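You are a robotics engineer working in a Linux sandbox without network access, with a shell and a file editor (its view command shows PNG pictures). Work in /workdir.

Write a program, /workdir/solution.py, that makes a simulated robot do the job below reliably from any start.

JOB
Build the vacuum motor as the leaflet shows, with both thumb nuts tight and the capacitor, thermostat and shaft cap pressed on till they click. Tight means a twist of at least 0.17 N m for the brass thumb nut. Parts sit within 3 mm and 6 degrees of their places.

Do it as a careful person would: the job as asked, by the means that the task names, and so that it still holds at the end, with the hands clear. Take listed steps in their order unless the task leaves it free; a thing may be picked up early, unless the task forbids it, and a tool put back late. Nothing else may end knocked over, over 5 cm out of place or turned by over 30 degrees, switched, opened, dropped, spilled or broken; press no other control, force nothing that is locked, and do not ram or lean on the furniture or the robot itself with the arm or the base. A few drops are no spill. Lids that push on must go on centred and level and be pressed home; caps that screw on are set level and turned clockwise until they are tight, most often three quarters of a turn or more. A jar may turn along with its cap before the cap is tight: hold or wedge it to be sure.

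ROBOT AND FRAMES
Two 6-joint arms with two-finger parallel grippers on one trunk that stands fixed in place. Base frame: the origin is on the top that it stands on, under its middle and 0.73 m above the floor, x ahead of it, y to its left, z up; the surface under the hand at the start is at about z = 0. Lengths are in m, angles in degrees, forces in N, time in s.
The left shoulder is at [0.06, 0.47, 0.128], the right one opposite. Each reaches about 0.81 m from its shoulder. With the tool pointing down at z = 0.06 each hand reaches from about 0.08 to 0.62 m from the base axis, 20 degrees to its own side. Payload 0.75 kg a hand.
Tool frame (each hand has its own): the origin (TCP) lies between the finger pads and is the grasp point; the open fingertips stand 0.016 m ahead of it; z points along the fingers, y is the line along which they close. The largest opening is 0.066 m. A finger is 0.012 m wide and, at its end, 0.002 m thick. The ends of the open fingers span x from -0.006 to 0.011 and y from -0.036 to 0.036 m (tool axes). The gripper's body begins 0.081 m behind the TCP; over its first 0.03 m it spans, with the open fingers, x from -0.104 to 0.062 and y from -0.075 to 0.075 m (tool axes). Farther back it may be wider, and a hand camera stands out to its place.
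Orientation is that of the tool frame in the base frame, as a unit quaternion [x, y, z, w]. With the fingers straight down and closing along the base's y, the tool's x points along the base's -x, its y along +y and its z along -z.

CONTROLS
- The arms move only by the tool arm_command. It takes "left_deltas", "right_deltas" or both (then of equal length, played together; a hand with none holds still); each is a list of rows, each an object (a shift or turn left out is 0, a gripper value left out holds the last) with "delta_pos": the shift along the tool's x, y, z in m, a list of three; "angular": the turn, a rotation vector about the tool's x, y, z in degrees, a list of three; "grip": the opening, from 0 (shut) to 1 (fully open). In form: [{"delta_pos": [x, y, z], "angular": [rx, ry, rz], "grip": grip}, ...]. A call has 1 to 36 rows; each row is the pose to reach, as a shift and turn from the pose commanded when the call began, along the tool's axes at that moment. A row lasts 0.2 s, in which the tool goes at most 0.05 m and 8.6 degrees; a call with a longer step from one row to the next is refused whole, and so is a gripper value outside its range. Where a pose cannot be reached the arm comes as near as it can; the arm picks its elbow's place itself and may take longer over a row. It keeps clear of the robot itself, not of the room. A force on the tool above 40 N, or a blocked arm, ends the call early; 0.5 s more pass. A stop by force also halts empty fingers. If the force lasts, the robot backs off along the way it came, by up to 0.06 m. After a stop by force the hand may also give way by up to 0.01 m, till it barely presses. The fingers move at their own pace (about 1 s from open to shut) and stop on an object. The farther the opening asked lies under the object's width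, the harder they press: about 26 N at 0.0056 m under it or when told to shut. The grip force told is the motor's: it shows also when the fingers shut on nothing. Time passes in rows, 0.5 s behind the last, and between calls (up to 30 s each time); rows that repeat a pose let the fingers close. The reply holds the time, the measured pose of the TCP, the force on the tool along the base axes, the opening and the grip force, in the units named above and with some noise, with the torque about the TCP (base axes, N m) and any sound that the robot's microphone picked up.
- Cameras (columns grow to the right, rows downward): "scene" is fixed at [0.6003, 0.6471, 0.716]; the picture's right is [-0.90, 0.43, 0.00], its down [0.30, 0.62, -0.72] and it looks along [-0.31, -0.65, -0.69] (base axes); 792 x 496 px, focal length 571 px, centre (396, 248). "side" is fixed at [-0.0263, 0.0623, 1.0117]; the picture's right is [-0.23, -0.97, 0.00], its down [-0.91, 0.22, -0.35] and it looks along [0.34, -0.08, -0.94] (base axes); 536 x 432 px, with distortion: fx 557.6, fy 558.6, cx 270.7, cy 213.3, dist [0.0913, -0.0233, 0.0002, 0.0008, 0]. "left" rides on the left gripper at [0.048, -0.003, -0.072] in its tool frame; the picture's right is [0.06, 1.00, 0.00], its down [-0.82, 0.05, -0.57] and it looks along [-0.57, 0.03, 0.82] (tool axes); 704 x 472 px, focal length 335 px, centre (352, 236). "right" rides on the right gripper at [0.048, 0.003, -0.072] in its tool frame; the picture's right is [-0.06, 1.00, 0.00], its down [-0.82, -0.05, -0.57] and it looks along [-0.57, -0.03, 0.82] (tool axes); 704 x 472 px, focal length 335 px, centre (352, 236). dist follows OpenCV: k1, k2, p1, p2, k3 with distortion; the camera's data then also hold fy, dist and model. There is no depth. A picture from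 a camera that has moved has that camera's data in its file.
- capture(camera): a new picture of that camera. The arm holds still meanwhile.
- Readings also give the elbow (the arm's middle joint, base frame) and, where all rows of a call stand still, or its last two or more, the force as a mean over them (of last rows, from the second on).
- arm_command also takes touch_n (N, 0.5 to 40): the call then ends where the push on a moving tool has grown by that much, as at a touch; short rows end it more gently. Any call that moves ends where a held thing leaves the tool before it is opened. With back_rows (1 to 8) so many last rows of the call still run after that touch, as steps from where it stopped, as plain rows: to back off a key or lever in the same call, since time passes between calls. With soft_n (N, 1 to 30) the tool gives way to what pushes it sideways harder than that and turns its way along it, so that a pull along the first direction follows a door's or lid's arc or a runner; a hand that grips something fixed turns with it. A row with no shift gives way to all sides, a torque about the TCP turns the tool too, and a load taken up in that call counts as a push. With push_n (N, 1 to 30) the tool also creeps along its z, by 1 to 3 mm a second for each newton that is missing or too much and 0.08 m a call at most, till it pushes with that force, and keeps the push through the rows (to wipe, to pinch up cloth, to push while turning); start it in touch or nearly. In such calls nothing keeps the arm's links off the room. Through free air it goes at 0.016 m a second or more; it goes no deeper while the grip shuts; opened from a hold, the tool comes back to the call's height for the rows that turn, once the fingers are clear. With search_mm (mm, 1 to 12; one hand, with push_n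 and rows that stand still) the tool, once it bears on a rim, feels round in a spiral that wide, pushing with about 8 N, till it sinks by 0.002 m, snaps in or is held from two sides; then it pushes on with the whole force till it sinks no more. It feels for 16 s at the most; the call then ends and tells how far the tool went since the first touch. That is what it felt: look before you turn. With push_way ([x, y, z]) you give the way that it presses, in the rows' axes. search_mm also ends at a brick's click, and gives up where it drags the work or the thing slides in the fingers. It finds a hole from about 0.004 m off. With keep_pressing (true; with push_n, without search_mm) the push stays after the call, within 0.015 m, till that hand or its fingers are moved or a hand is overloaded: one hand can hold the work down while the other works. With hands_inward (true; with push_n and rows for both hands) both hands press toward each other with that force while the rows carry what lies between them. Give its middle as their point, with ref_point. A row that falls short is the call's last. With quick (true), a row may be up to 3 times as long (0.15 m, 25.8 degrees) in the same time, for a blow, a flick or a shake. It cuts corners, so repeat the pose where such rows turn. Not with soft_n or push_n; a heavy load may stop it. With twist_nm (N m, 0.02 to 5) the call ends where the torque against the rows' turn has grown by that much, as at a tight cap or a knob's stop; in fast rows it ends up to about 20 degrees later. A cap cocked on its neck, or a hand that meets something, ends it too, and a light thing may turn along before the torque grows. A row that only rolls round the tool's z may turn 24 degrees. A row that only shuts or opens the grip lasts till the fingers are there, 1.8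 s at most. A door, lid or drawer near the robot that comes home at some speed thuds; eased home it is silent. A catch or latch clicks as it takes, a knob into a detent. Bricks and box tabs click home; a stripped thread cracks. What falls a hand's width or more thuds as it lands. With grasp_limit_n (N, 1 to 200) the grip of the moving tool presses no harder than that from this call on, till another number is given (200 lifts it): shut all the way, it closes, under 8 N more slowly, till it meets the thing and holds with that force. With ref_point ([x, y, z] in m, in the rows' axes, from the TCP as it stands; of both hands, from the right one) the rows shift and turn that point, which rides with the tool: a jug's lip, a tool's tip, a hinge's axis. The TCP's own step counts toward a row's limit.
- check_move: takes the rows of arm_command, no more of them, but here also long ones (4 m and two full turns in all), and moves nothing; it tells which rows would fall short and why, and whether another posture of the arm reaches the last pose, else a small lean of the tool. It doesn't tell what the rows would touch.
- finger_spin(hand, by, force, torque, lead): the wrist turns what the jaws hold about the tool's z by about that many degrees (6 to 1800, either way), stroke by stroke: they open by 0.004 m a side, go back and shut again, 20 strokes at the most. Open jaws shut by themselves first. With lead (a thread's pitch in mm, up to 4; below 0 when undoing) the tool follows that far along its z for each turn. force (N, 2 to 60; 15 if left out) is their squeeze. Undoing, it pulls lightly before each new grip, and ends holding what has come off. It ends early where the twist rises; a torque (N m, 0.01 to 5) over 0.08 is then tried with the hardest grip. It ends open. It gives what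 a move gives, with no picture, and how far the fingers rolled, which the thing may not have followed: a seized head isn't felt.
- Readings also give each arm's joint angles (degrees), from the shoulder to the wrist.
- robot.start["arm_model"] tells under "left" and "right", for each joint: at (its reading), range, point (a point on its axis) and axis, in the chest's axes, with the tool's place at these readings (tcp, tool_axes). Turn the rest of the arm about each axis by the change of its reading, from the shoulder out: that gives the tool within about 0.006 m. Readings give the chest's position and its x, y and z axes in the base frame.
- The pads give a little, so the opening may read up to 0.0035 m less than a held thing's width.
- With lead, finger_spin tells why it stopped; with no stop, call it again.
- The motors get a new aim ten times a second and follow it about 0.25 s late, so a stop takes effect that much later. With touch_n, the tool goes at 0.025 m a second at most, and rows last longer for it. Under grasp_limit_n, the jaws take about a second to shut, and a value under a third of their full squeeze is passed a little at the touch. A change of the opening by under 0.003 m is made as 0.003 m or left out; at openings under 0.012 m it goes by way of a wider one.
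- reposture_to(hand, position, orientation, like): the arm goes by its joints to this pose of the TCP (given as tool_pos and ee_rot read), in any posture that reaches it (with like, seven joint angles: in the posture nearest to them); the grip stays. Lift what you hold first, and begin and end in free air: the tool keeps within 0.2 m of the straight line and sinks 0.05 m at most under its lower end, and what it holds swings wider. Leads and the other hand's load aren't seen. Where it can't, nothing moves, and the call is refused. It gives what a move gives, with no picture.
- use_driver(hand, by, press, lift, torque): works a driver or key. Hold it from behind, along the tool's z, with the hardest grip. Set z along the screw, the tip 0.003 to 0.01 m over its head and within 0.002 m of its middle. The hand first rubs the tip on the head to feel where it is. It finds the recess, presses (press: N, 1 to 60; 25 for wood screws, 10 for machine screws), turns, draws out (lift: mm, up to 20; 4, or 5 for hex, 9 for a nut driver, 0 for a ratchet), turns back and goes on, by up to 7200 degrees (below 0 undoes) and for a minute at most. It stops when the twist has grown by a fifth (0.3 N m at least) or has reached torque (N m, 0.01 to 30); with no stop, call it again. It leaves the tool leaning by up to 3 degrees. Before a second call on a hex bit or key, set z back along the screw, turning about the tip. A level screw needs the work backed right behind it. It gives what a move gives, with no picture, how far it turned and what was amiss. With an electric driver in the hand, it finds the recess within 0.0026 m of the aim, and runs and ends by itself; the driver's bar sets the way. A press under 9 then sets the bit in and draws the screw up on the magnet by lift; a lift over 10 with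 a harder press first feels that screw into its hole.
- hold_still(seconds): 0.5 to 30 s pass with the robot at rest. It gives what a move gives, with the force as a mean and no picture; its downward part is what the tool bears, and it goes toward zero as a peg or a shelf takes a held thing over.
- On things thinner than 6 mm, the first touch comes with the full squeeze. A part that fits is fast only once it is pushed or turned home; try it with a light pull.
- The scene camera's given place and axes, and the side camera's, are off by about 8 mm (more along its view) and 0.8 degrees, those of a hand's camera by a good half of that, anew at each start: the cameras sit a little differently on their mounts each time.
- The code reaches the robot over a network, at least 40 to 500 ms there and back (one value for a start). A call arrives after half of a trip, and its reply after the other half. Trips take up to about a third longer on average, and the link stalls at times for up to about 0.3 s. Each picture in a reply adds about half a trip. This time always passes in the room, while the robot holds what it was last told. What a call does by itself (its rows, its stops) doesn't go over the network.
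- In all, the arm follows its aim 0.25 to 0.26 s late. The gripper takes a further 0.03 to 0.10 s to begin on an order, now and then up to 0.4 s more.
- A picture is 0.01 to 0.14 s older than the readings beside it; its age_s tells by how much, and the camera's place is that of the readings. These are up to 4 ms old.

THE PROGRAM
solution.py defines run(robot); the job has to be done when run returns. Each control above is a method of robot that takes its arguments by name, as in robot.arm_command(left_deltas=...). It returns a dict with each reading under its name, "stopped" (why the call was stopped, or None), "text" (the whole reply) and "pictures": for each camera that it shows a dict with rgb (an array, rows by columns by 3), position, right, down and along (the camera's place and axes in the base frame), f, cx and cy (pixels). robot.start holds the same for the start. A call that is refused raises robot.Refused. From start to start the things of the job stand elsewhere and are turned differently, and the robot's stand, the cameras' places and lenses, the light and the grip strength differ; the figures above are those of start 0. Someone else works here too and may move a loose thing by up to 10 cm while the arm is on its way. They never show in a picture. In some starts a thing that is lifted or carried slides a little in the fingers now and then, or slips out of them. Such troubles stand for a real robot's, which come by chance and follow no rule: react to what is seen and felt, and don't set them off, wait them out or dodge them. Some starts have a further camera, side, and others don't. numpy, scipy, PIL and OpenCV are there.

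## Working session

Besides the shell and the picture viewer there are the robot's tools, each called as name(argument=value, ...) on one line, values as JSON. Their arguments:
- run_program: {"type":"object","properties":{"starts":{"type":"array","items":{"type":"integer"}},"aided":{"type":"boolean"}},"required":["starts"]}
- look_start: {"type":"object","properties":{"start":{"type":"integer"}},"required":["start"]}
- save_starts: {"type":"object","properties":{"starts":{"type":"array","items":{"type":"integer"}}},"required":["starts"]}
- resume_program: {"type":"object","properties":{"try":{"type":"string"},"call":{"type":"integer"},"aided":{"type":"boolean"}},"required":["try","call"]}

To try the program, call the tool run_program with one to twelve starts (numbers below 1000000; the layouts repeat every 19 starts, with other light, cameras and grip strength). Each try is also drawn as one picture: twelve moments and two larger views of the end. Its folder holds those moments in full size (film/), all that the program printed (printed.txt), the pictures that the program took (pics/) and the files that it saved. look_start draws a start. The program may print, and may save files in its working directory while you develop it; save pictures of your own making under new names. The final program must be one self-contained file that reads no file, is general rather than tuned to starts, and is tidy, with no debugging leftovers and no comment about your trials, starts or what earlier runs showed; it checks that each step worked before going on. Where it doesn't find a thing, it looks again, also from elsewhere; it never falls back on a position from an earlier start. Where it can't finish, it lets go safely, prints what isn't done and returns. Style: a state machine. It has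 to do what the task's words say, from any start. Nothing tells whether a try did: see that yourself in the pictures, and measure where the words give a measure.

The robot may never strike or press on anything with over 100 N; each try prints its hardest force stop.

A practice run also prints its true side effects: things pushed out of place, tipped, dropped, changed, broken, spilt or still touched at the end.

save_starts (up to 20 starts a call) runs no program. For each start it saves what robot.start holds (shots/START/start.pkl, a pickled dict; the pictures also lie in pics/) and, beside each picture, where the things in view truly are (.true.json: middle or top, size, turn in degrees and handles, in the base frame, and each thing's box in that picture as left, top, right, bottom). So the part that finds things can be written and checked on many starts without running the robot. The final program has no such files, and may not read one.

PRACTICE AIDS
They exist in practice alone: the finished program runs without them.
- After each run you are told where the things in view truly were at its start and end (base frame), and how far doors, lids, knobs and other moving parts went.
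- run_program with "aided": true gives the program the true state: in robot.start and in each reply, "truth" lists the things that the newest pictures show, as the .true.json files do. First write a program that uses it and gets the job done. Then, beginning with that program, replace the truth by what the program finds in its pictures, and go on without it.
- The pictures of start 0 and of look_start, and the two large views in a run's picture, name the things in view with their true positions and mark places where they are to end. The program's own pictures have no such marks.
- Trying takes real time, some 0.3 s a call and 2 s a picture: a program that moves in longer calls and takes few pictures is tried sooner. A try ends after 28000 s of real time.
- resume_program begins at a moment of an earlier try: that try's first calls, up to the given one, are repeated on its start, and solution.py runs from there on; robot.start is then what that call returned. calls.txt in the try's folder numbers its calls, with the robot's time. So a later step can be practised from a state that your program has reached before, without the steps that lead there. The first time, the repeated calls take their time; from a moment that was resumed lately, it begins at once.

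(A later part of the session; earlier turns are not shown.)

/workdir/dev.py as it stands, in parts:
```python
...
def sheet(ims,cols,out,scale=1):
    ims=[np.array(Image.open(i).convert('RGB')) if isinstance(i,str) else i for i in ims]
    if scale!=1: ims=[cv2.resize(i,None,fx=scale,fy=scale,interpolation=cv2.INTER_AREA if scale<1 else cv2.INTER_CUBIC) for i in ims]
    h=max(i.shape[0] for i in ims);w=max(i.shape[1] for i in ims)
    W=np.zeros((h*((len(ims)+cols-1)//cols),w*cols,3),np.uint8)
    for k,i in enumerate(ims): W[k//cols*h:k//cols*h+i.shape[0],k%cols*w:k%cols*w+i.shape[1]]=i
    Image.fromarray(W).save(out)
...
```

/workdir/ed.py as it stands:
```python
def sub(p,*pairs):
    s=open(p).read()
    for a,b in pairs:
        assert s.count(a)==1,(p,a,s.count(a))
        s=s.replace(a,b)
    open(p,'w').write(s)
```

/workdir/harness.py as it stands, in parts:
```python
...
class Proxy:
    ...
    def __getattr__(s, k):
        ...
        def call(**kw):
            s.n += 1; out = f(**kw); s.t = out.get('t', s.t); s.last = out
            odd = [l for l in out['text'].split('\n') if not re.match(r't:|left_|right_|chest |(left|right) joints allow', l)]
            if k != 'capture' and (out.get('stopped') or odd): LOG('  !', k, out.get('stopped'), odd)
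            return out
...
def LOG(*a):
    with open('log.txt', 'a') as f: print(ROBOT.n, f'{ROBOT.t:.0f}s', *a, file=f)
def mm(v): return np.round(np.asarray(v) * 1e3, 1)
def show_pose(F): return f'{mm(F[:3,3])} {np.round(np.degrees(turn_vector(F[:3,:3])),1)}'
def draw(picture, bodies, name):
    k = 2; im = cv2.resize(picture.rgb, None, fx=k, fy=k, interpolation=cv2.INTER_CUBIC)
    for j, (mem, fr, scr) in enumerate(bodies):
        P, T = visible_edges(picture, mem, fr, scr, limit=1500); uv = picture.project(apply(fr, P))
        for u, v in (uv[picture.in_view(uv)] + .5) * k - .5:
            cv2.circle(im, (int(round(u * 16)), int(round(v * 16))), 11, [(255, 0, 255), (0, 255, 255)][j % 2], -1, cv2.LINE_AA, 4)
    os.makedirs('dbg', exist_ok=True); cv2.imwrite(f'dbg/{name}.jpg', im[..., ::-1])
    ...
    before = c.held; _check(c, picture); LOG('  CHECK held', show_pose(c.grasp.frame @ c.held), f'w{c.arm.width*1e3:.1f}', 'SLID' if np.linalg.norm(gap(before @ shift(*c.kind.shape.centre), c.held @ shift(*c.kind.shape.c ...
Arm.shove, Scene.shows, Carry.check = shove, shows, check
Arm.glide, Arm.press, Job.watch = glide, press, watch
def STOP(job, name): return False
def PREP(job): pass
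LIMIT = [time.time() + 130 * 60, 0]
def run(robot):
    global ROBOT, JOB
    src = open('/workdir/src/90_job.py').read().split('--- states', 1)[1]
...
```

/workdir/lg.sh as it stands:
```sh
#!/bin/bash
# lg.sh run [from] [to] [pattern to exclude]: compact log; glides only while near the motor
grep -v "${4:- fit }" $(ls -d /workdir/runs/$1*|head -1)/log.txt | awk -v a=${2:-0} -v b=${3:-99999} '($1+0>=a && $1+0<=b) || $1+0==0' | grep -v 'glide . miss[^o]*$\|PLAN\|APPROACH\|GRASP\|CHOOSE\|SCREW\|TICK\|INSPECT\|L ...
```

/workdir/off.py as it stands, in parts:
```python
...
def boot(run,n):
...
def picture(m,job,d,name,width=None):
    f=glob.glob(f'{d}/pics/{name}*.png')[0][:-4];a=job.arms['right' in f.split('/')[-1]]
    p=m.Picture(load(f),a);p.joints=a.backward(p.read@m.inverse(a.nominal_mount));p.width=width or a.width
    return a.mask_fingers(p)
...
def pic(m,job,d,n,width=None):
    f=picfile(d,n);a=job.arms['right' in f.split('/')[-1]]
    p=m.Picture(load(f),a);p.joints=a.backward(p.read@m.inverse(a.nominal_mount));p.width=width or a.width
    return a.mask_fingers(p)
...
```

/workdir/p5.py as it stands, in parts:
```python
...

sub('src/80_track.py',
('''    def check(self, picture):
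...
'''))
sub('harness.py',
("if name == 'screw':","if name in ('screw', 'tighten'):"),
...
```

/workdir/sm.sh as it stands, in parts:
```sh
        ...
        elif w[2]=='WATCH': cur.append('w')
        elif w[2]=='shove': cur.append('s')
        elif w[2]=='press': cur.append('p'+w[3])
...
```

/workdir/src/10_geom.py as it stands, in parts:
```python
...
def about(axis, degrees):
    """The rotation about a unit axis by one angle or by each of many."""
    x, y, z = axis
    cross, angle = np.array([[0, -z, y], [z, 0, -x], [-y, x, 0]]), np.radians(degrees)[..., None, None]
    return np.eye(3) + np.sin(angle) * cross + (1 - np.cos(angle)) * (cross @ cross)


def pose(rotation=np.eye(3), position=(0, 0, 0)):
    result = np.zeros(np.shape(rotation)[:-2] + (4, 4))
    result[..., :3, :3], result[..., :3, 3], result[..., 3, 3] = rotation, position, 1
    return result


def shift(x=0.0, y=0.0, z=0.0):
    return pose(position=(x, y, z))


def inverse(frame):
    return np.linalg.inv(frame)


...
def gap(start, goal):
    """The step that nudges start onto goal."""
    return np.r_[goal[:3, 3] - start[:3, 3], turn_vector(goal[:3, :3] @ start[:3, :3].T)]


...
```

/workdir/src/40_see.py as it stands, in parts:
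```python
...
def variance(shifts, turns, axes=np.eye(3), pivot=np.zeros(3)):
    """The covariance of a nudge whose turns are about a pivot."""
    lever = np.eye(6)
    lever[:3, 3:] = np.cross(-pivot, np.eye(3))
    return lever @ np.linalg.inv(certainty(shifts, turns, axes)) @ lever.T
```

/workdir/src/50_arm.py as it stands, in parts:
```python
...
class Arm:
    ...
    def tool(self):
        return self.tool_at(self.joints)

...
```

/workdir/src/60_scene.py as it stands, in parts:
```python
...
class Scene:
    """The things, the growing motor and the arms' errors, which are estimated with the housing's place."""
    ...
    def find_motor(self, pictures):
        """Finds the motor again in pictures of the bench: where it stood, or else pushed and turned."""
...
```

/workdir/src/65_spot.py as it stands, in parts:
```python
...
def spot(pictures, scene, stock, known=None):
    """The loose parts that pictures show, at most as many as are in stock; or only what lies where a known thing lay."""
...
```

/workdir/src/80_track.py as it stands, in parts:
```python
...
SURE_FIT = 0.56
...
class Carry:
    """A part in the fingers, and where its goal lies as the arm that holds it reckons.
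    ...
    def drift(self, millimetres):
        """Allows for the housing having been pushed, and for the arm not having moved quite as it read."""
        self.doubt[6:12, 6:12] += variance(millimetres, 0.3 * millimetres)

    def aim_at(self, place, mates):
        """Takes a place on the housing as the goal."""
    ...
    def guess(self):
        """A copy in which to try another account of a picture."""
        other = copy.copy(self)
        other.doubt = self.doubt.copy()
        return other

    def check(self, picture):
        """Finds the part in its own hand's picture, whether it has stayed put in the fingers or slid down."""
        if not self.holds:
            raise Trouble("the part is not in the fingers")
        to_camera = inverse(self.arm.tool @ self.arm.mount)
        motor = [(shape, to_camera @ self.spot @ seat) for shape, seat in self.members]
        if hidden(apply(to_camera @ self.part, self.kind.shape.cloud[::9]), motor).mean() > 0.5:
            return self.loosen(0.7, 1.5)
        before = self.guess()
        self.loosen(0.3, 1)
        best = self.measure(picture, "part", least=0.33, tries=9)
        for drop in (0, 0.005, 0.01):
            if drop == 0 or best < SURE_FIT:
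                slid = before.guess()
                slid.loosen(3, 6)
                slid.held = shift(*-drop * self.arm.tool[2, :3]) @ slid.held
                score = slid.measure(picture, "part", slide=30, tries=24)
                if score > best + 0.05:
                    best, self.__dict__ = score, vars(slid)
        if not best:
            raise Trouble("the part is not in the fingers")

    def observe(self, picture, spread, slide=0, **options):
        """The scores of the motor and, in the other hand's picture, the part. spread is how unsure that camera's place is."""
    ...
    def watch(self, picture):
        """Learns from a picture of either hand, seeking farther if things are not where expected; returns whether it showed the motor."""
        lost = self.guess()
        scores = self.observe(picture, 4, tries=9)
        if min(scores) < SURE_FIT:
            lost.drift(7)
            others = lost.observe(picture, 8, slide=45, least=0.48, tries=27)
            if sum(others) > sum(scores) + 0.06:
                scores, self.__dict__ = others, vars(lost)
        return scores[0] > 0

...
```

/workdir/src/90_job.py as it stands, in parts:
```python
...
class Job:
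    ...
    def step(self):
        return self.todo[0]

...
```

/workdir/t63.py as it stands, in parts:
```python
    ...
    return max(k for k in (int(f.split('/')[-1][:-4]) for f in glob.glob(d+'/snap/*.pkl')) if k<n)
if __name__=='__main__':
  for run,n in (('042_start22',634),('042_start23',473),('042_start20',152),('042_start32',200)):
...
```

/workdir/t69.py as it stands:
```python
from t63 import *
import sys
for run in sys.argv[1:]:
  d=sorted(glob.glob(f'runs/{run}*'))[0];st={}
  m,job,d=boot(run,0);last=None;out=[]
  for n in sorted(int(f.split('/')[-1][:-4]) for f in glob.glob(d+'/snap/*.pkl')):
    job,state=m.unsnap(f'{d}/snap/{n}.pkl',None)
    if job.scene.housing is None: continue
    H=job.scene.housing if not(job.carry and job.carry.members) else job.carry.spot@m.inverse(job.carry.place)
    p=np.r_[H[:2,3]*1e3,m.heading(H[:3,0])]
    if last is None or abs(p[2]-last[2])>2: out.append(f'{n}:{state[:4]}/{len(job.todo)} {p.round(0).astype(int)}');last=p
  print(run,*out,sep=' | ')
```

```bash
cd /workdir; cat > t71.py <<'E'
from off import *
import time
def replay(run,n,calls):
    m,job,d=boot(run,n);c=job.carry
    print('==',run,n,'state', job.step.kind.name)
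    h,mates=job.gates[0] if job.gates else (None,None)
    if h is not None: c.aim_at(m.shift(z=h)@job.seat,mates)
    c.drift(0.3)
    for k,call in enumerate(calls):
        p=pic(m,job,d,call);t=time.process_time()
        if k==0 and c.holds: c.check(p)
        before=c.spot.copy()
        ok=c.watch(p);print(' ->',call,p.arm.name,ok,'spot moved',m.mm(m.gap(before,c.spot)[:3]),np.degrees(m.gap(before,c.spot)[3:]).round(1),'off',m.show_pose(c.offset),f'{time.process_time()-t:.1f}s')
if __name__=='__main__':
    for a in sys.argv[1:]:
        r,n,*cs=a.split(',');replay(r,int(n),[int(x) for x in cs])
E
python3 t71.py 042_start22,211,212,213 042_start29,203,204,205 042_start36,297,298,299
```

```text
== 042_start22 211 state steel spacer
    fit l n1 0.66 shown 0.66 d [ 0.  -0.   0.3]
    fit l n1 0.67 shown 0.66 d [0.  0.1 0.4]
  CHECK held [ 1.4  0.1 -0.6] [ 0.1  0.2 -0. ] w14.7 
    fit l n5 0.31 shown 0.23 d [-0.9 -0.1 -0.5]
    fit l n5 0.67 shown 0.16 d [ 0.7 -2.9 -4.3]
    fit l n1 0.44 shown 0.38 d [3.3 0.5 0. ]
 -> 212 left True spot moved [-1.   6.3 -0.3] [ 0.7  0.5 -2.2] off [ 5.1 -2.6 19. ] [-0.1 -0.9  2.5] 0.6s
    fit r n5 0.33 shown 0.28 d [5.8 0.9 0. ]
    fit r n5 0.76 shown 0.40 d [9.  2.  8.4]
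    fit r n1 0.70 shown 1.00 d [ 0.4  0.6 -3.9]
    fit r n1 0.46 shown 1.00 d [-3.4 -1.5  1.3]
 -> 213 right True spot moved [-0.9  4.5 -0.4] [-0.4 -0.1 -0.6] off [ 9.6 -4.5 19.4] [ 0.  -0.5  2.9] 0.6s
== 042_start29 203 state steel spacer
    fit l n1 0.69 shown 0.68 d [ 0.   0.  -0.2]
    fit l n1 0.68 shown 0.68 d [ 0.1  0.  -0.2]
  CHECK held [-0.3  0.2 -0.5] [ 0.4  1.3 -0. ] w14.7 
    fit l n5 0.36 shown 0.22 d [ 2.5 -0.1  0.8]
    fit l n5 0.61 shown 0.17 d [ 3.5 -1.9 -1.9]
    fit l n1 0.47 shown 0.37 d [ 0.9 -0.3  0.6]
 -> 204 left True spot moved [ 2.2  4.4 -1.4] [ 0.5  0.3 -0.1] off [ 3.2 -3.9 20.2] [ 0.1 -0.5  0.3] 0.6s
    fit r n5 0.39 shown 0.45 d [ 4.8  2.6 -1.6]
    fit r n5 0.66 shown 0.49 d [2.9 2.4 1.7]
    fit r n1 0.57 shown 1.00 d [ 0.8 -0.2 -0.3]
    fit r n1 0.63 shown 1.00 d [-0.8 -2.1  3.5]
 -> 205 right True spot moved [-2.1 -0.4  3.1] [1.4 0.4 0. ] off [ 3.9 -1.6 17.2] [-0.2 -1.9  0. ] 0.6s
== 042_start36 297 state steel spacer
    fit l n1 0.69 shown 0.68 d [ 0.   0.1 -0.7]
    fit l n1 0.69 shown 0.68 d [ 0.   0.1 -0.9]
  CHECK held [-0.9  0.2  2.8] [ 0.1 -0.9 -0. ] w14.8 
    fit l n5 0.23 shown 0.28 d [ 0.3 -0.7 -0. ]
    fit l n5 0.77 shown 0.53 d [-7.7  5.2 13.4]
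    fit l n1 0.65 shown 0.59 d [-0.6  1.  -3.5]
 -> 298 left True spot moved [  0.7 -16.2  -0.8] [-0.3  0.2  0.2] off [-13.5   9.1  18.6] [ 0.3  0.1 -0.6] 0.6s
    fit r n5 0.11 shown 0.36 d [-1.2 -1.   0.2]
    fit r n5 0.57 shown 0.26 d [-6.5 -6.7 -0.2]
    fit r n1 0.64 shown 1.00 d [-2.3  2.5 -3.5]
    fit r n1 0.45 shown 1.00 d [-2.6  0.5 -2.2]
 -> 299 right True spot moved [ 1.1 -0.9 -1.9] [-0.2  0.2 -1.5] off [-15.1   8.1  20.5] [0.5 0.2 1. ] 0.6s
```

```bash
cd /workdir; python3 t69.py 042_start22 042_start29 042_start36 2>&1 | cut -c1-600; cat mont.py | head -20; W=200 ./lg.sh 042_start36 255 300 NOTHING | tail -50
```

```text
042_start22 | 60:choo/18 [324  91 -90]
042_start29 | 56:choo/18 [292  53 -89]
042_start36 | 56:choo/18 [321  -8 -90] | 1143:revi/5 [306 -10 -98] | 1304:revi/5 [ 302   -6 -105] | 1396:revi/5 [ 300   -2 -108] | 1488:revi/5 [ 297    1 -112]
# mont.py cols scale run:name ...  -> v/a.png
from dev import *
import sys
ims=[]
for a in sys.argv[3:]:
    r,n=a.split(':');d=sorted(glob.glob(f'runs/{r}*'))[0]
    im=np.ascontiguousarray(np.array(Image.open(glob.glob(f'{d}/dbg/*{n}*.jpg')[0]).convert('RGB')));cv2.putText(im,a,(5,40),0,1.3,(255,255,0),3);ims.append(im)
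sheet(ims,int(sys.argv[1]),'v/a.png',float(sys.argv[2]))
0 0s SURVEY thermostat cpu2 10:29 66MB
255 492s off [-0.8 -0.5 5.] [-0.2 -0. -1.6] F[-0.7, 1.6, 3.2] w24.6 
256 493s off [-0.8 -1. 0.9] [-0.4 0.4 -1.7] F[-1.3, 0.7, 8.9] w24.6 
257 495s off [-0.6 -0. 11.5] [0.3 -0.1 -1.6] F[0.6, 1.5, -7.3] w24.2 
258 496s off [1.1 -1.1 4.6] [0.1 -0.3 -1.4] F[1.3, 0.7, 3.9] w24.2 
259 498s off [-0.5 -0.6 -0.] [-0.2 0.2 -1.5] F[0.0, 1.4, 7.1] w24.2 
260 499s shove off [-0.2 -0.7 -0.8] [-0.3 0.3 -1.3] F[-1.1, -1.6, 10.2] w24.2 
261 501s off [-0.3 0. 12.1] [-0. 0.4 -1.7] F[0.6, 1.4, -6.6] w24.2 
263 501s fit r n1 0.88 shown 0.91 d [0. 0.1 1.5]
263 501s fit r n1 0.89 shown 0.92 d [0. 0.1 2.1]
263 501s CHECK held [0.6 -0.1 0.3] [-0.3 3.3 0.] w24.2 
263 501s fit r n5 0.70 shown 0.45 d [-0.4 0.1 -0.1]
263 501s fit l n5 0.65 shown 0.98 d [1.2 0.9 -0.2]
263 501s fit l n1 0.37 shown 1.00 d [0.1 -0.8 0.1]
263 501s WATCH [-0. 0.2 10.8] [-0.2 0.4 -1.7] held [0.6 -0.1 0.3] [-0.3 3.3 0.]
264 504s off [-1.3 0.8 3.6] [-0.1 0. -1.9] F[0.1, 1.8, 4.0] w24.2 
265 505s off [0. -0. -2.] [-0.1 0.2 -1.9] F[-0.2, -2.1, 6.6] w24.2 
266 506s shove off [-0.1 -0.2 -2.] [-0.1 0.4 -1.8] F[-0.5, 1.3, 9.6] w24.2 
267 508s off [0.1 0.3 10.9] [-0.3 0.1 -1.6] F[1.1, 2.8, -6.6] w24.2 
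268 509s off [-0.2 -1.9 4.4] [-0.4 0.1 -1.7] F[-1.8, -7.9, 0.6] w24.2 
269 511s off [-0.4 -1.4 2.3] [-0.3 0.4 -1.7] F[-5.4, -7.5, 9.3] w24.2 
270 512s off [-0.4 -0.1 9.1] [0.1 -0.1 -1.5] F[0.6, 1.0, -6.1] w24.2 
271 514s off [2.4 -0.4 4.2] [-0.1 -0.2 -1.2] F[0.2, 1.9, 4.0] w24.2 
272 515s off [-0.8 -0. -1.6] [-0.1 0.4 -1.3] F[0.1, 0.6, 7.6] w24.2 
273 516s shove off [-0.6 -0.2 -2.4] [-0.1 0.5 -1.3] F[-2.8, -1.0, 9.0] w24.2 
274 518s off [-0.7 -0.4 -2.4] [0.1 0.2 -1.2] F[-6.9, -15.1, 5.8] w24.2 
278 522s SHOWS l True 0.81 shown 1.00 [-0.4 0.1 0.2] [-0.2 -0. -0.]
279 522s SHOWS r True 0.90 shown 1.00 [-0.3 -0. 0.6] [-0.1 0.1 -0.]
279 522s move left lean 30 (0, 23, 90, 16) cost 2.2 goal
286 541s seen steel spacer q1.20 lead 0.70 n0 at [266.7 340.9 24.6] moved [-0. 3.5 -3.4] 1deg tilt 0 
291 549s gripped miss [0.4 -0.2 -0.4] w14.8
293 551s fit l n1 0.74 shown 0.66 d [0.1 1.7 -1.5]
293 551s fit l n1 0.74 shown 0.66 d [0.1 1.7 -1.6]
293 551s CHECK held [-0.5 0.2 2.6] [0.3 -1. -0.] w14.8 
293 551s BRING steel spacer cpu118 10:41 158MB
297 567s INSERT steel spacer cpu119 10:42 158MB
299 567s fit l n1 0.69 shown 0.68 d [0. 0.1 -0.7]
299 567s fit l n1 0.69 shown 0.68 d [0. 0.1 -0.9]
299 567s CHECK held [-0.9 0.2 2.8] [0.1 -0.9 -0.] w14.8 
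299 567s fit l n5 0.25 shown 0.34 d [0.4 0.4 0.1]
299 567s fit r n5 0.12 shown 0.34 d [-0.1 -1.1 -0.6]
299 567s TROUBLE the motor is not where it was
299 567s RECOVER steel spacer cpu120 10:42 158MB
300 570s off [-1.8 0.9 18.1] [0.3 -0. -0.3] F[3.3, -4.4, -1.3] w14.8 
```

```bash
cd /workdir; python3 mont.py 2 0.5 042_start36:0279_r 042_start36:0299_l 042_start36:0299_r 042_start22:0213_l 042_start22:0213_r 042_start29:0205_l; ls runs/042_start36 | head -20; sed -n 1,30p t69.py
```

```text
calls.txt
dbg
film
film.png
log.txt
pics
printed.txt
sends.pkl
snap
solution.py
from t63 import *
import sys
for run in sys.argv[1:]:
  d=sorted(glob.glob(f'runs/{run}*'))[0];st={}
  m,job,d=boot(run,0);last=None;out=[]
  for n in sorted(int(f.split('/')[-1][:-4]) for f in glob.glob(d+'/snap/*.pkl')):
    job,state=m.unsnap(f'{d}/snap/{n}.pkl',None)
    if job.scene.housing is None: continue
    H=job.scene.housing if not(job.carry and job.carry.members) else job.carry.spot@m.inverse(job.carry.place)
    p=np.r_[H[:2,3]*1e3,m.heading(H[:3,0])]
    if last is None or abs(p[2]-last[2])>2: out.append(f'{n}:{state[:4]}/{len(job.todo)} {p.round(0).astype(int)}');last=p
  print(run,*out,sep=' | ')
```

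View /workdir/v/a.png

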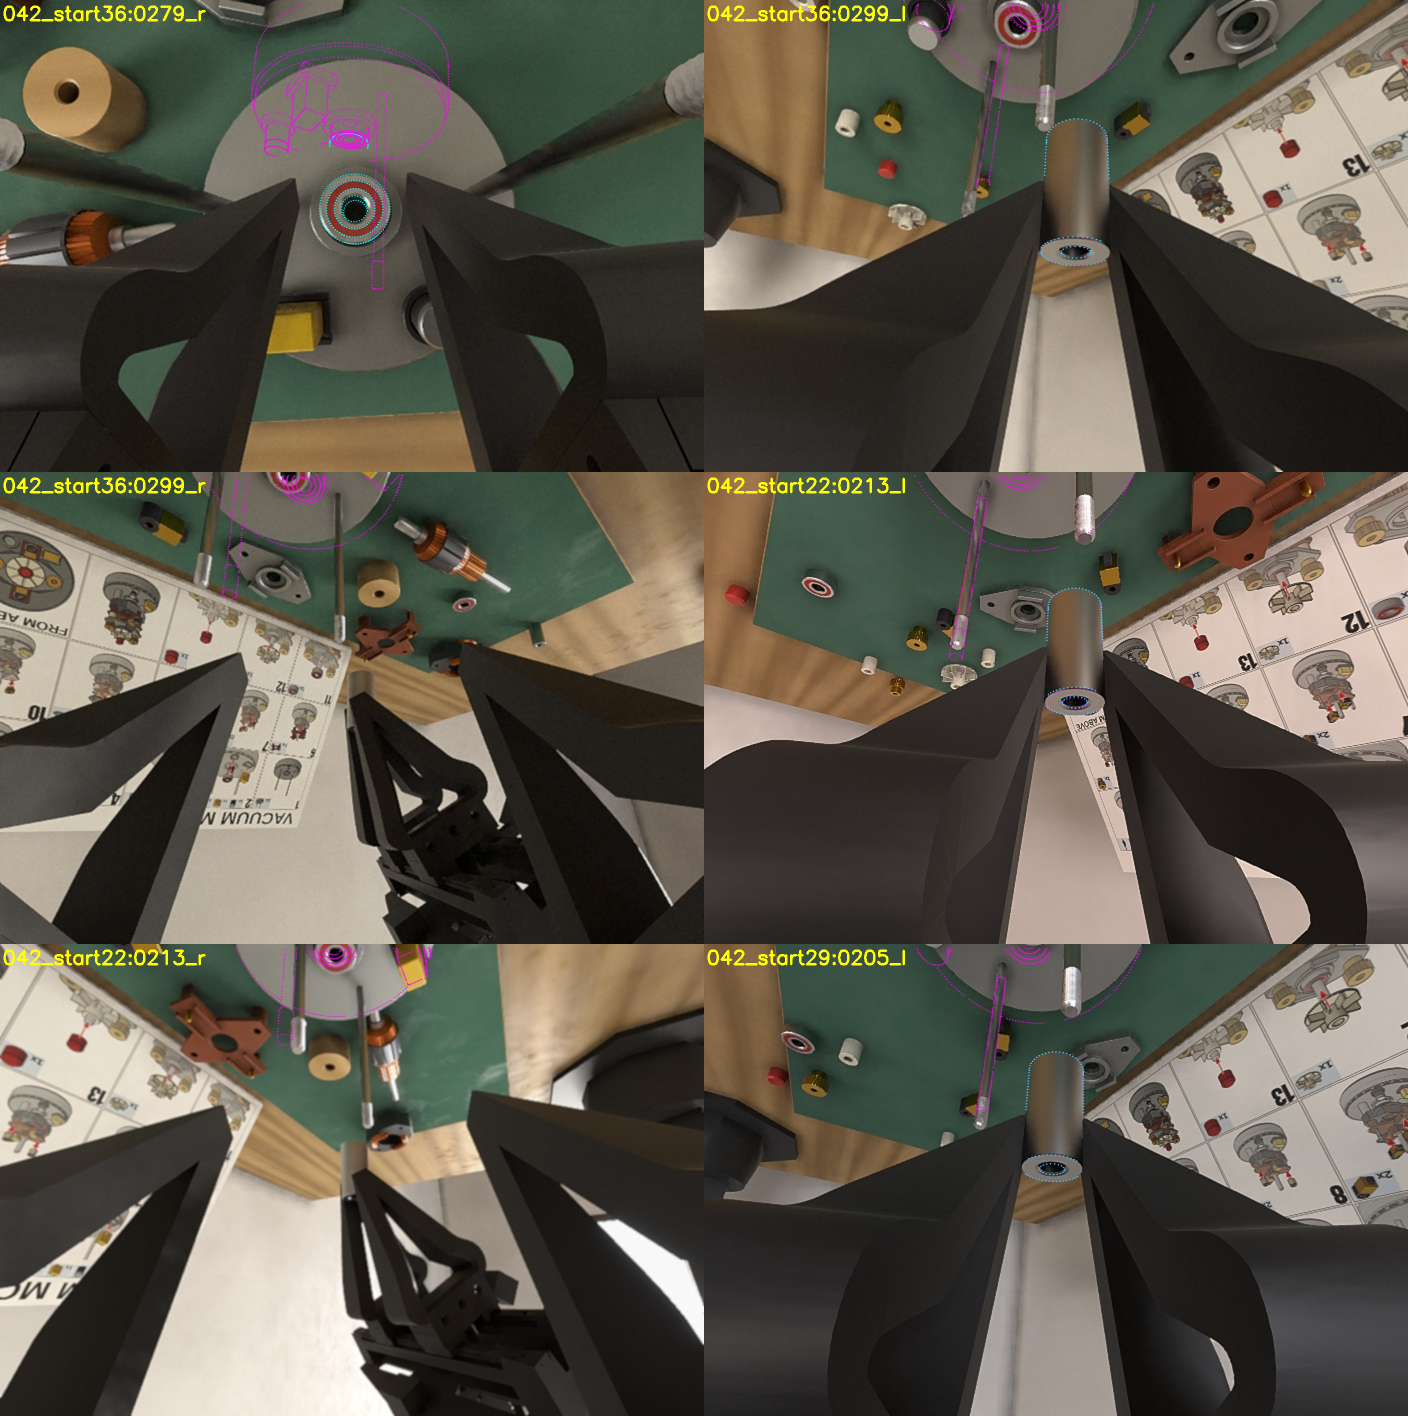

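```bash
cd /workdir; W=150 ./lg.sh 042_start21 590 604 NOTHING | tail -12; W=150 ./lg.sh 042_start27 765 775 NOTHING | tail -12;  W=150 ./lg.sh 042_start22 328 342 NOTHING | tail -22; ls runs/042_start21/snap | sort -n | awk '$1+0>585 && $1+0<605' | xargs; ls runs/042_start27/snap | sort -n | awk '$1+0>755 && $1+0<780' | xargs;  ls runs/042_start32/snap | sort -n | awk '$1+0>480 && $1+0<530' | xargs; ls runs/042_start29/snap | sort -n | awk '$1+0>850 && $1+0<900' | xargs
```

```text
0 0s SURVEY thermostat cpu2 10:29 66MB
590 1104s fit l n15 0.60 shown 0.73 d [-0.1 0.1 -0.2]
590 1104s fit l n1 0.00 shown 0.00 d [0. 0. 0.]
591 1107s off [-4.9 -0.1 -13.7] [0.3 6.1 0.3] F[-5.4, 9.0, -4.5] w27.8 
593 1108s fit l n15 0.60 shown 0.78 d [-0. 0.4 -0.3]
593 1108s fit l n1 0.00 shown 0.00 d [0. 0. 0.]
599 1123s stroke sw112 336 tips[-1. 2.8 -1.6] w20.6 tw 8 1 3
599 1123s CENTRE thumb nut cpu180 10:50 170MB
602 1125s fit l n15 0.35 shown 0.72 d [-0.2 0.4 -0.2]
602 1125s TROUBLE the motor is not where it was
602 1125s RECOVER thumb nut cpu180 10:50 170MB
0 0s SURVEY thermostat cpu2 10:28 66MB
770 1414s stroke sw118 354 tips[-2.8 8.2 -2.5] w20.7 tw 6 4 2
770 1414s CENTRE thumb nut cpu211 10:54 156MB
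773 1416s fit l n15 0.20 shown 0.68 d [-0.7 -0.3 0.1]
773 1416s TROUBLE the motor is not where it was
773 1416s RECOVER thumb nut cpu212 10:54 156MB
0 0s SURVEY thermostat cpu2 10:28 66MB
329 626s gripped miss [-0.1 -0. -0.6] w14.5
331 628s fit l n1 0.63 shown 0.68 d [-0. -0.5 1.5]
331 628s fit l n1 0.63 shown 0.68 d [-0. -0.5 1.6]
331 628s CHECK held [1. -0. -0.4] [-0.1 -0.5 -0.] w14.5 
331 628s BRING steel spacer cpu108 10:41 180MB
334 641s INSERT steel spacer cpu108 10:42 180MB
336 641s fit l n1 0.30 shown 0.68 d [0. -0.1 0.5]
336 641s fit l n1 0.37 shown 0.69 d [0.1 -2.9 2.9]
336 641s TROUBLE the part is not in the fingers
336 641s RECOVER steel spacer cpu109 10:42 180MB
337 643s off [0.2 0.8 18.3] [-0.3 0.1 0.1] F[-0.4, 1.1, -2.7] w14.5 
341 655s fit l n1 0.18 shown 0.68 d [0. -0.1 0.]
341 655s fit l n1 0.29 shown 0.74 d [0.4 -8.2 1.]
341 655s TROUBLE the part is not in the fingers
341 655s RECOVER steel spacer cpu109 10:42 180MB
342 662s off [-100.6 435.5 17.3] [0.3 0.3 -116.7] F[0.5, 0.1, -6.7] w14.5 
586.pkl 587.pkl 593.pkl 599.pkl 602.pkl
757.pkl 758.pkl 764.pkl 770.pkl 773.pkl
487.pkl 489.pkl 497.pkl 499.pkl 523.pkl 525.pkl 527.pkl
853.pkl 859.pkl 867.pkl 899.pkl
```

```bash
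cd /workdir; cat > t72.py <<'E'
from off import *
import time
def cen(run,n,call):
    m,job,d=boot(run,n);c=job.carry;print('==',run,n)
    c.drift(1);p=pic(m,job,d,call,.028);c.arm.joints=p.joints;before=c.spot.copy()
    ok=c.watch(p);print(' ->',ok,'spot moved',m.mm(m.gap(before,c.spot)[:3]),np.degrees(m.gap(before,c.spot)[3:]).round(1))
cen('042_start21',599,602);cen('042_start27',770,773)
def chk(run,n,calls):
    m,job,d=boot(run,n);c=job.carry;print('==',run,n)
    if job.gates: c.aim_at(m.shift(z=job.gates[0][0])@job.seat,job.gates[0][1])
    for call in calls:
        p=pic(m,job,d,call);c.arm.joints=p.joints
        try: c.check(p)
        except m.Trouble as e: print('TROUBLE',e)
chk('042_start22',334,[335])
caps=[int(l.split()[0]) for l in open('runs/042_start32/calls.txt') if 'capture' in l and 'right' in l and 489<int(l.split()[0])<527]
print(caps)
chk('042_start32',489,caps)
m,job,d=boot('042_start29',867)
caps=[int(l.split()[0]) for l in open(d+'/calls.txt') if 'capture' in l and 867<int(l.split()[0])<=899]
ps=[pic(m,job,d,c,.066) for c in caps];print(len(ps),job.scene.place);t=time.process_time()
job.scene.find_motor(ps);print(job.scene.place,time.process_time()-t)
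E
python3 t72.py 2>&1 | cut -c1-150; grep -n "" runs/042_start29/printed.txt | head
```

```text
== 042_start21 599
    fit l n15 0.35 shown 0.72 d [-0.2  0.5 -0.2]
    fit l n15 0.58 shown 0.74 d [ 0.5 -3.9 -1.9]
    fit l n1 0.00 shown 0.00 d [0. 0. 0.]
 -> True spot moved [ 3.8  2.  -0.6] [-0.7 -0.5 -2.7]
== 042_start27 770
    fit l n15 0.21 shown 0.68 d [-0.8 -0.3  0.1]
    fit l n15 0.41 shown 0.72 d [-1.3 -4.1  0.4]
 -> False spot moved [0. 0. 0.] [0. 0. 0.]
== 042_start22 334
    fit l n1 0.30 shown 0.68 d [ 0.  -0.1  0.5]
    fit l n1 0.37 shown 0.69 d [ 0.1 -2.9  2.9]
    fit l n1 0.37 shown 0.69 d [0.  1.6 0.4]
    fit l n1 0.46 shown 0.74 d [-0.3  0.6  4.8]
  CHECK held [  5.6  -0.2 -11.7] [-0.6  0.4 -0. ] w14.5 SLID
[]
== 042_start32 489
15 [292.3  62.2 -89.2]
[299.6  49.4 -71.6] 17.463467497
1:TROUBLE 205 steel spacer insert the motor is not where it was
2:TROUBLE 510 brush approach the part is not where it was
3:TROUBLE 859 thumb nut screw the nut is not between the fingers
4:TROUBLE 957 thumb nut insert the motor is not where it was
5:TROUBLE 1019 thumb nut insert the motor is not where it was
6:TROUBLE 1084 thumb nut insert the motor is not where it was
7:TROUBLE 1145 thumb nut insert the motor is not where it was
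8:TROUBLE 1206 thumb nut insert the motor is not where it was
9:Stopped, since the motor is not where it was. Not fitted: thumb nut, bearing, fan, shaft cap.
10:calls 1219 t 2069.3
```

```bash
cd /workdir; ls -t dbg | head -3; cat > t73.py <<'E'
from off import *
import shutil
m,job,d=boot('042_start27',770);c=job.carry
c.drift(1);p=pic(m,job,d,773,.028);c.arm.joints=p.joints
lost=c.guess();lost.drift(7);m.ROBOT.n=1;lost.observe(p,8,slide=45,least=.48,tries=27)
for dr,sl,tr in ((7,45,60),(10,70,45),(15,90,45)):
    lost=c.guess();lost.drift(dr);m.ROBOT.n+=1;m._drawn[0]=None;print(lost.observe(p,8,slide=sl,least=.48,tries=tr),m.show_pose(m.inverse(c.spot)@lost.spot))
m,job,d=boot('042_start22',334);c=job.carry
c.aim_at(m.shift(z=job.gates[0][0])@job.seat,job.gates[0][1]);p=pic(m,job,d,335);c.arm.joints=p.joints;c.check(p);m.draw(p,[([(c.kind.shape,np.eye(4))],m.inverse(c.arm.tool@c.arm.mount)@c.part,())],'x')
ims=[np.array(Image.open(f'dbg/{n}.jpg')) for n in (f'0001_{job.arms[1].name}' if os.path.exists('dbg/0001_right.jpg') else '0001_left','x')]
sheet(ims,2,'v/a.png',.6)
E
rm -f dbg/*; python3 t73.py 2>&1 | cut -c1-150
```

```text
0000_left.jpg
0000_right.jpg
    fit l n15 0.41 shown 0.72 d [-1.3 -4.1  0.4]
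    fit l n15 0.40 shown 0.73 d [-1.4 -4.5 -0.2]
[0] [-0. -0.  0.] [0. 0. 0.]
    fit l n15 0.41 shown 0.71 d [-1.3 -3.  -1.1]
[0] [-0. -0.  0.] [0. 0. 0.]
    fit l n15 0.45 shown 0.73 d [-1.2 -4.2 -2.1]
[0] [-0. -0.  0.] [0. 0. 0.]
    fit l n1 0.30 shown 0.68 d [ 0.  -0.1  0.5]
    fit l n1 0.37 shown 0.69 d [ 0.1 -2.9  2.9]
    fit l n1 0.37 shown 0.69 d [0.  1.6 0.4]
    fit l n1 0.46 shown 0.74 d [-0.3  0.6  4.8]
  CHECK held [  5.6  -0.2 -11.7] [-0.6  0.4 -0. ] w14.5 SLID
Traceback (most recent call last):
  File "/workdir/t73.py", line 10, in <module>
    ims=[np.array(Image.open(f'dbg/{n}.jpg')) for n in (f'0001_{job.arms[1].name}' if os.path.exists('dbg/0001_right.jpg') else '0001_left','x')]
                                                                                      ^^
NameError: name 'os' is not defined. Did you forget to import 'os'?
```

View /workdir/v/a.png

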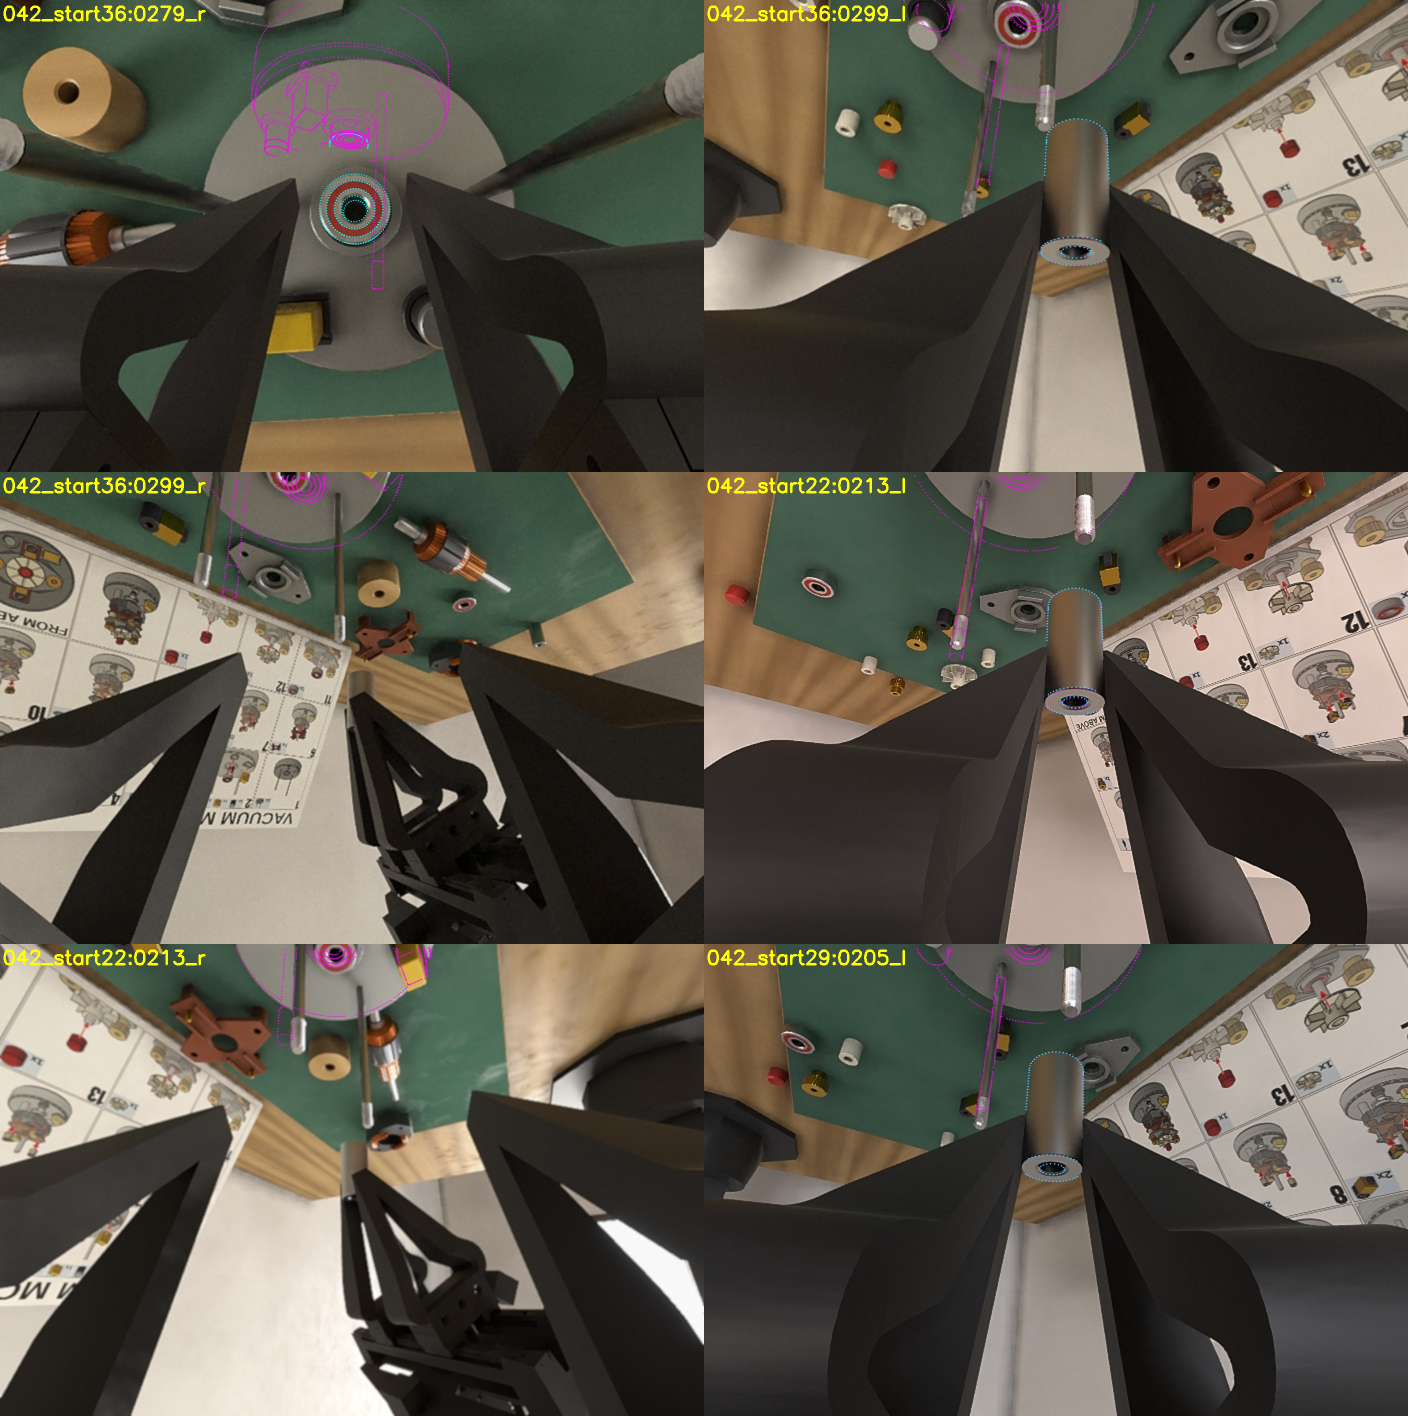

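```bash
cd /workdir; python3 -c "
from dev import *
import glob
print(glob.glob('dbg/*'))
ims=[np.array(Image.open(f)) for f in (glob.glob('dbg/0004*')[0],'dbg/x.jpg')]
sheet(ims,2,'v/a.png',.6)"
```

```text
['dbg/0002_left.jpg', 'dbg/x.jpg', 'dbg/0001_left.jpg', 'dbg/0003_left.jpg', 'dbg/0000_left.jpg', 'dbg/0004_left.jpg']
```

View /workdir/v/a.png

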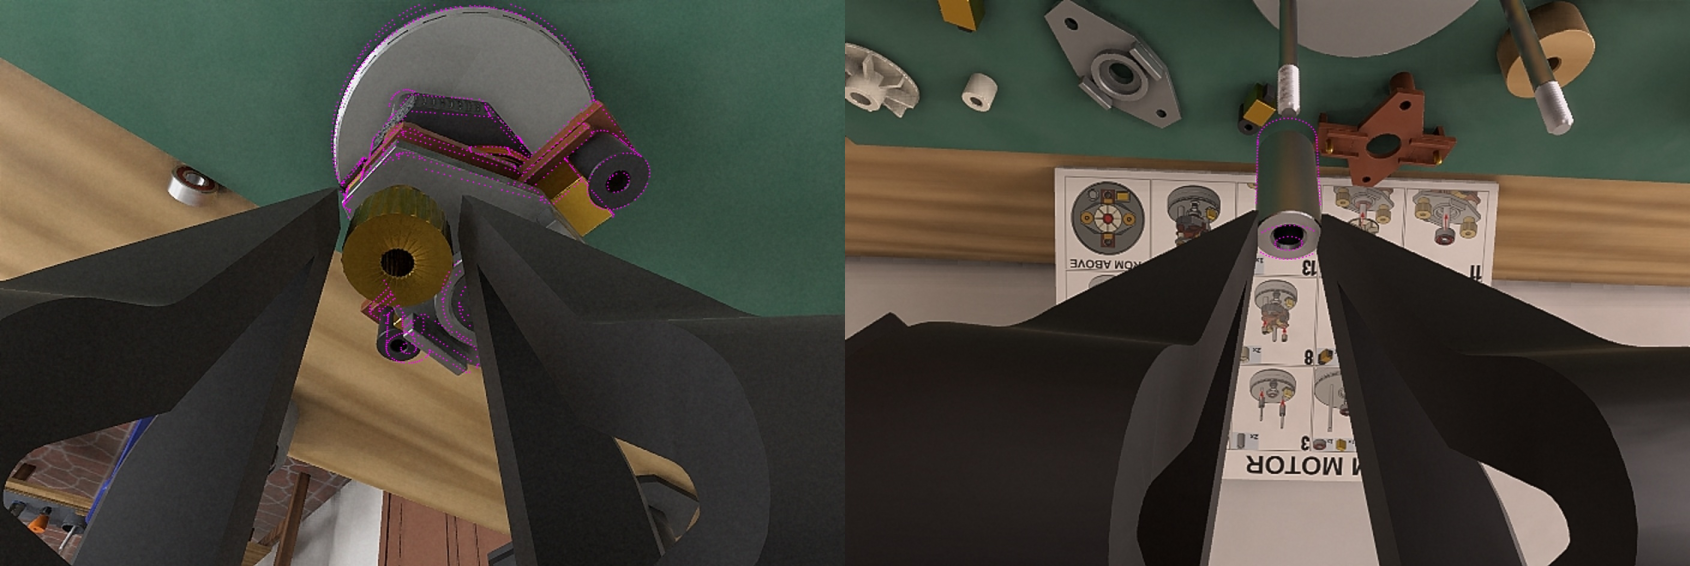

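```bash
cd /workdir; cat > t73.py <<'E'
from off import *
for run,n,call in (('042_start27',770,773),('042_start21',599,602)):
  m,job,d=boot(run,n);c=job.carry;m.LOG=lambda *a:None
  c.drift(1);p=pic(m,job,d,call,.028);c.arm.joints=p.joints
  for sh,tu,sl,tr in ((7,(2,2,2),45,27),(7,(1,1,5),45,27),(7,(.5,.5,6),45,27),((7,7,2),(.7,.7,6),45,27),((7,7,2),(.7,.7,6),45,54),((7,7,2),(1,1,8),45,54)):
    lost=c.guess();lost.doubt[6:12,6:12]+=m.variance(sh,tu);print(sh,tu,tr,lost.observe(p,8,slide=sl,least=.3,tries=tr),m.show_pose(m.inverse(c.spot)@lost.spot))
  for yaw in range(-12,13,4):
    lost=c.guess();lost.spot=lost.spot@m.pose(m.about(m.Z,yaw));lost.doubt[6:12,6:12]+=m.variance((7,7,2),(1,1,2));print(yaw,lost.observe(p,8,slide=45,least=.3,tries=6),m.show_pose(m.inverse(c.spot)@lost.spot))
E
python3 t73.py 2>&1 | cut -c1-150
```

```text
7 (2, 2, 2) 27 [np.float64(0.4155716589649065)] [-1.6  3.6 -2.8] [0.7 1.5 0.4]
7 (1, 1, 5) 27 [np.float64(0.3831502551660132)] [-2.2  4.6 -0.6] [0.2 1.  1.2]
7 (0.5, 0.5, 6) 27 [np.float64(0.3965405313694532)] [-2.9  5.9 -1.9] [ 0.1  0.5 -0.5]
(7, 7, 2) (0.7, 0.7, 6) 27 [np.float64(0.4834793608783501)] [-3.9  6.9  0.3] [ 0.5 -0.3 -5.8]
(7, 7, 2) (0.7, 0.7, 6) 54 [np.float64(0.6200440891414761)] [-3.7  8.8  0.6] [ 0.5 -0.4 -7.4]
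(7, 7, 2) (1, 1, 8) 54 [np.float64(0.6046429875110476)] [-3.7  8.7 -1.3] [ 0.6 -0.7 -7.5]
-12 [np.float64(0.42727837904559673)] [-1.7 10.8 -0.1] [  0.9  -0.9 -12.7]
-8 [np.float64(0.6127870858723191)] [-3.7  9.1  0.3] [ 0.5 -0.5 -7.9]
-4 [np.float64(0.5397241221752002)] [-2.8  8.  -0.8] [ 0.8  0.1 -6.9]
0 [np.float64(0.3943892353843422)] [-2.7  4.4 -0.6] [ 0.8  0.9 -0.7]
4 [np.float64(0.39730407130891954)] [-3.2  3.2 -0.8] [0.5 0.9 2.5]
8 [np.float64(0.35290148068015703)] [-3.7  1.1  0.6] [0.7 1.4 6.2]
12 [np.float64(0.3256987089795282)] [-5.1 -0.7  1.7] [ 0.2  0.9 11.2]
7 (2, 2, 2) 27 [np.float64(0.5537144483066228)] [ 0.9  2.4 -0.6] [ 1.  -0.9 -2.2]
7 (1, 1, 5) 27 [np.float64(0.5753155848199825)] [ 0.8  3.2 -0.2] [ 0.8 -0.6 -2.7]
7 (0.5, 0.5, 6) 27 [np.float64(0.5667028133719711)] [1.1 3.6 0.7] [ 0.3 -0.1 -2.5]
(7, 7, 2) (0.7, 0.7, 6) 27 [np.float64(0.5382818474028647)] [ 0.9  2.2 -0.7] [ 0.7  0.  -2.3]
(7, 7, 2) (0.7, 0.7, 6) 54 [np.float64(0.5852076561357545)] [ 1.   4.1 -0.1] [ 0.2 -0.2 -2.8]
(7, 7, 2) (1, 1, 8) 54 [np.float64(0.5943875088892429)] [ 1.   4.3 -0.5] [ 0.  -0.5 -3. ]
-12 [np.float64(0.3577857451689705)] [ 5.   7.  -0.1] [  0.4  -0.5 -11.2]
-8 [np.float64(0.47566245998717166)] [3.8 4.1 0.6] [ 0.7 -0.5 -6.6]
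-4 [np.float64(0.5765549382224269)] [1.1 4.6 0.1] [-0.  -0.8 -3.4]
0 [np.float64(0.5796144602283887)] [ 0.9  3.3 -0.4] [ 0.4 -0.8 -2.7]
4 [np.float64(0.4186853444732019)] [-1.9  2.4 -0.1] [-0.3 -0.3  3. ]
8 [np.float64(0.36150023456521224)] [-0.4 -1.4  1.5] [0.1 0.5 7.3]
12 [np.float64(0.3532566867265391)] [-1.3 -2.2  0.5] [-0.1  0.4  9.5]
```

```bash
cd /workdir; python3 - <<'E'
from ed import sub
sub('src/80_track.py',('''        lost = self.guess()
        scores = self.observe(picture, 4, tries=9)
        if min(scores) < SURE_FIT:
            lost.drift(7)
            others = lost.observe(picture, 8, slide=45, least=0.48, tries=27)
            if sum(others) > sum(scores) + 0.06:
                scores, self.__dict__ = others, vars(lost)
''','''        before = self.guess()
        scores = self.observe(picture, 4, tries=9)
        for yaw in (0, -7, 7, -14):
            if min(scores) < SURE_FIT and (yaw == 0 or picture.arm is self.arm and scores[0] < 0.5):
                lost = before.guess()
                lost.spot = lost.spot @ pose(about(Z, yaw))
                lost.drift(7)
                others = lost.observe(picture, 8, slide=45, least=0.48, tries=27)
                if sum(others) > sum(scores) + 0.06:
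                    scores, self.__dict__ = others, vars(lost)
'''))
sub('harness.py',("Arm.shove, Scene.shows, Carry.check = shove, shows, check","""Arm.shove, Scene.shows, Carry.check = shove, shows, check
_cw = Carry.watch
def cwatch(c, picture):
    before, d0 = c.spot, c.__dict__; out = _cw(c, picture)
    if c.__dict__ is not d0: LOG('  WIDE', picture.arm.name, show_pose(inverse(before) @ c.spot))
    return out
Carry.watch = cwatch"""),
("odd = [l for l in out['text'].split('\\n') if not re.match(r't:|left_|right_|chest |(left|right) joints allow', l)]","odd = [l for l in out['text'].split('\\n') if not re.match(r't:|left_|right_|chest |(left|right) joints allow|hardest press|stops so far', l)]"))
sub('sm.sh',("        elif w[2]=='shove'","        elif w[2]=='WIDE': cur.append('W')\n        elif w[2]=='TIGHTEN': cur.append('T')\n        elif w[2]=='shove'"))
E
python3 t72.py 2>&1 | cut -c1-150 | head -12; grep -n "hardest press" runs/042_start22/log.txt | head -2; grep -c . runs/042_start32/calls.txt; sed -n 490,500p runs/042_start32/calls.txt | cut -c1-100
```

```text
== 042_start21 599
    fit l n15 0.35 shown 0.72 d [-0.2  0.5 -0.2]
    fit l n15 0.58 shown 0.74 d [ 0.5 -3.9 -1.9]
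    fit l n1 0.00 shown 0.00 d [0. 0. 0.]
  WIDE left [ 0.8  4.2 -0.6] [-0.  -0.9 -2.7]
 -> True spot moved [ 3.8  2.  -0.6] [-0.7 -0.5 -2.7]
== 042_start27 770
    fit l n15 0.21 shown 0.68 d [-0.8 -0.3  0.1]
    fit l n15 0.41 shown 0.72 d [-1.3 -4.1  0.4]
    fit l n15 0.63 shown 0.74 d [-2.6 -7.2 -5.8]
    fit l n1 0.00 shown 0.00 d [0. 0. 0.]
  WIDE left [-3.7  8.8  0.6] [ 0.6 -0.4 -7.5]
720:634 1196s   ! arm_command None ['the left forearm leant on something, up to 31 N', 'hardest press of base, trunk or arm so far: 31 N']
722:635 1198s   ! arm_command stopped in row 10 (left hand): the arm was blocked (forearm on something outside); the commanded pose is now the measured one ['the left forearm leant on something, up to 41 N', 'hardest press of base, trunk or arm so far: 41 N', 'stops so far: 1', 'stopped in row 10 (left hand): the arm was blocked (forearm on something outside); the commanded pose is now the measured one']
1682
490 1041.6 s capture
491 1042.1 s capture
492 1045.1 s arm_command
493 1045.4 s capture
494 1045.9 s capture
495 1049.2 s arm_command
496 1050.8 s arm_command
497 1052.3 s arm_command
498 1054.2 s arm_command
499 1055.9 s arm_command
500 1056.3 s capture
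```

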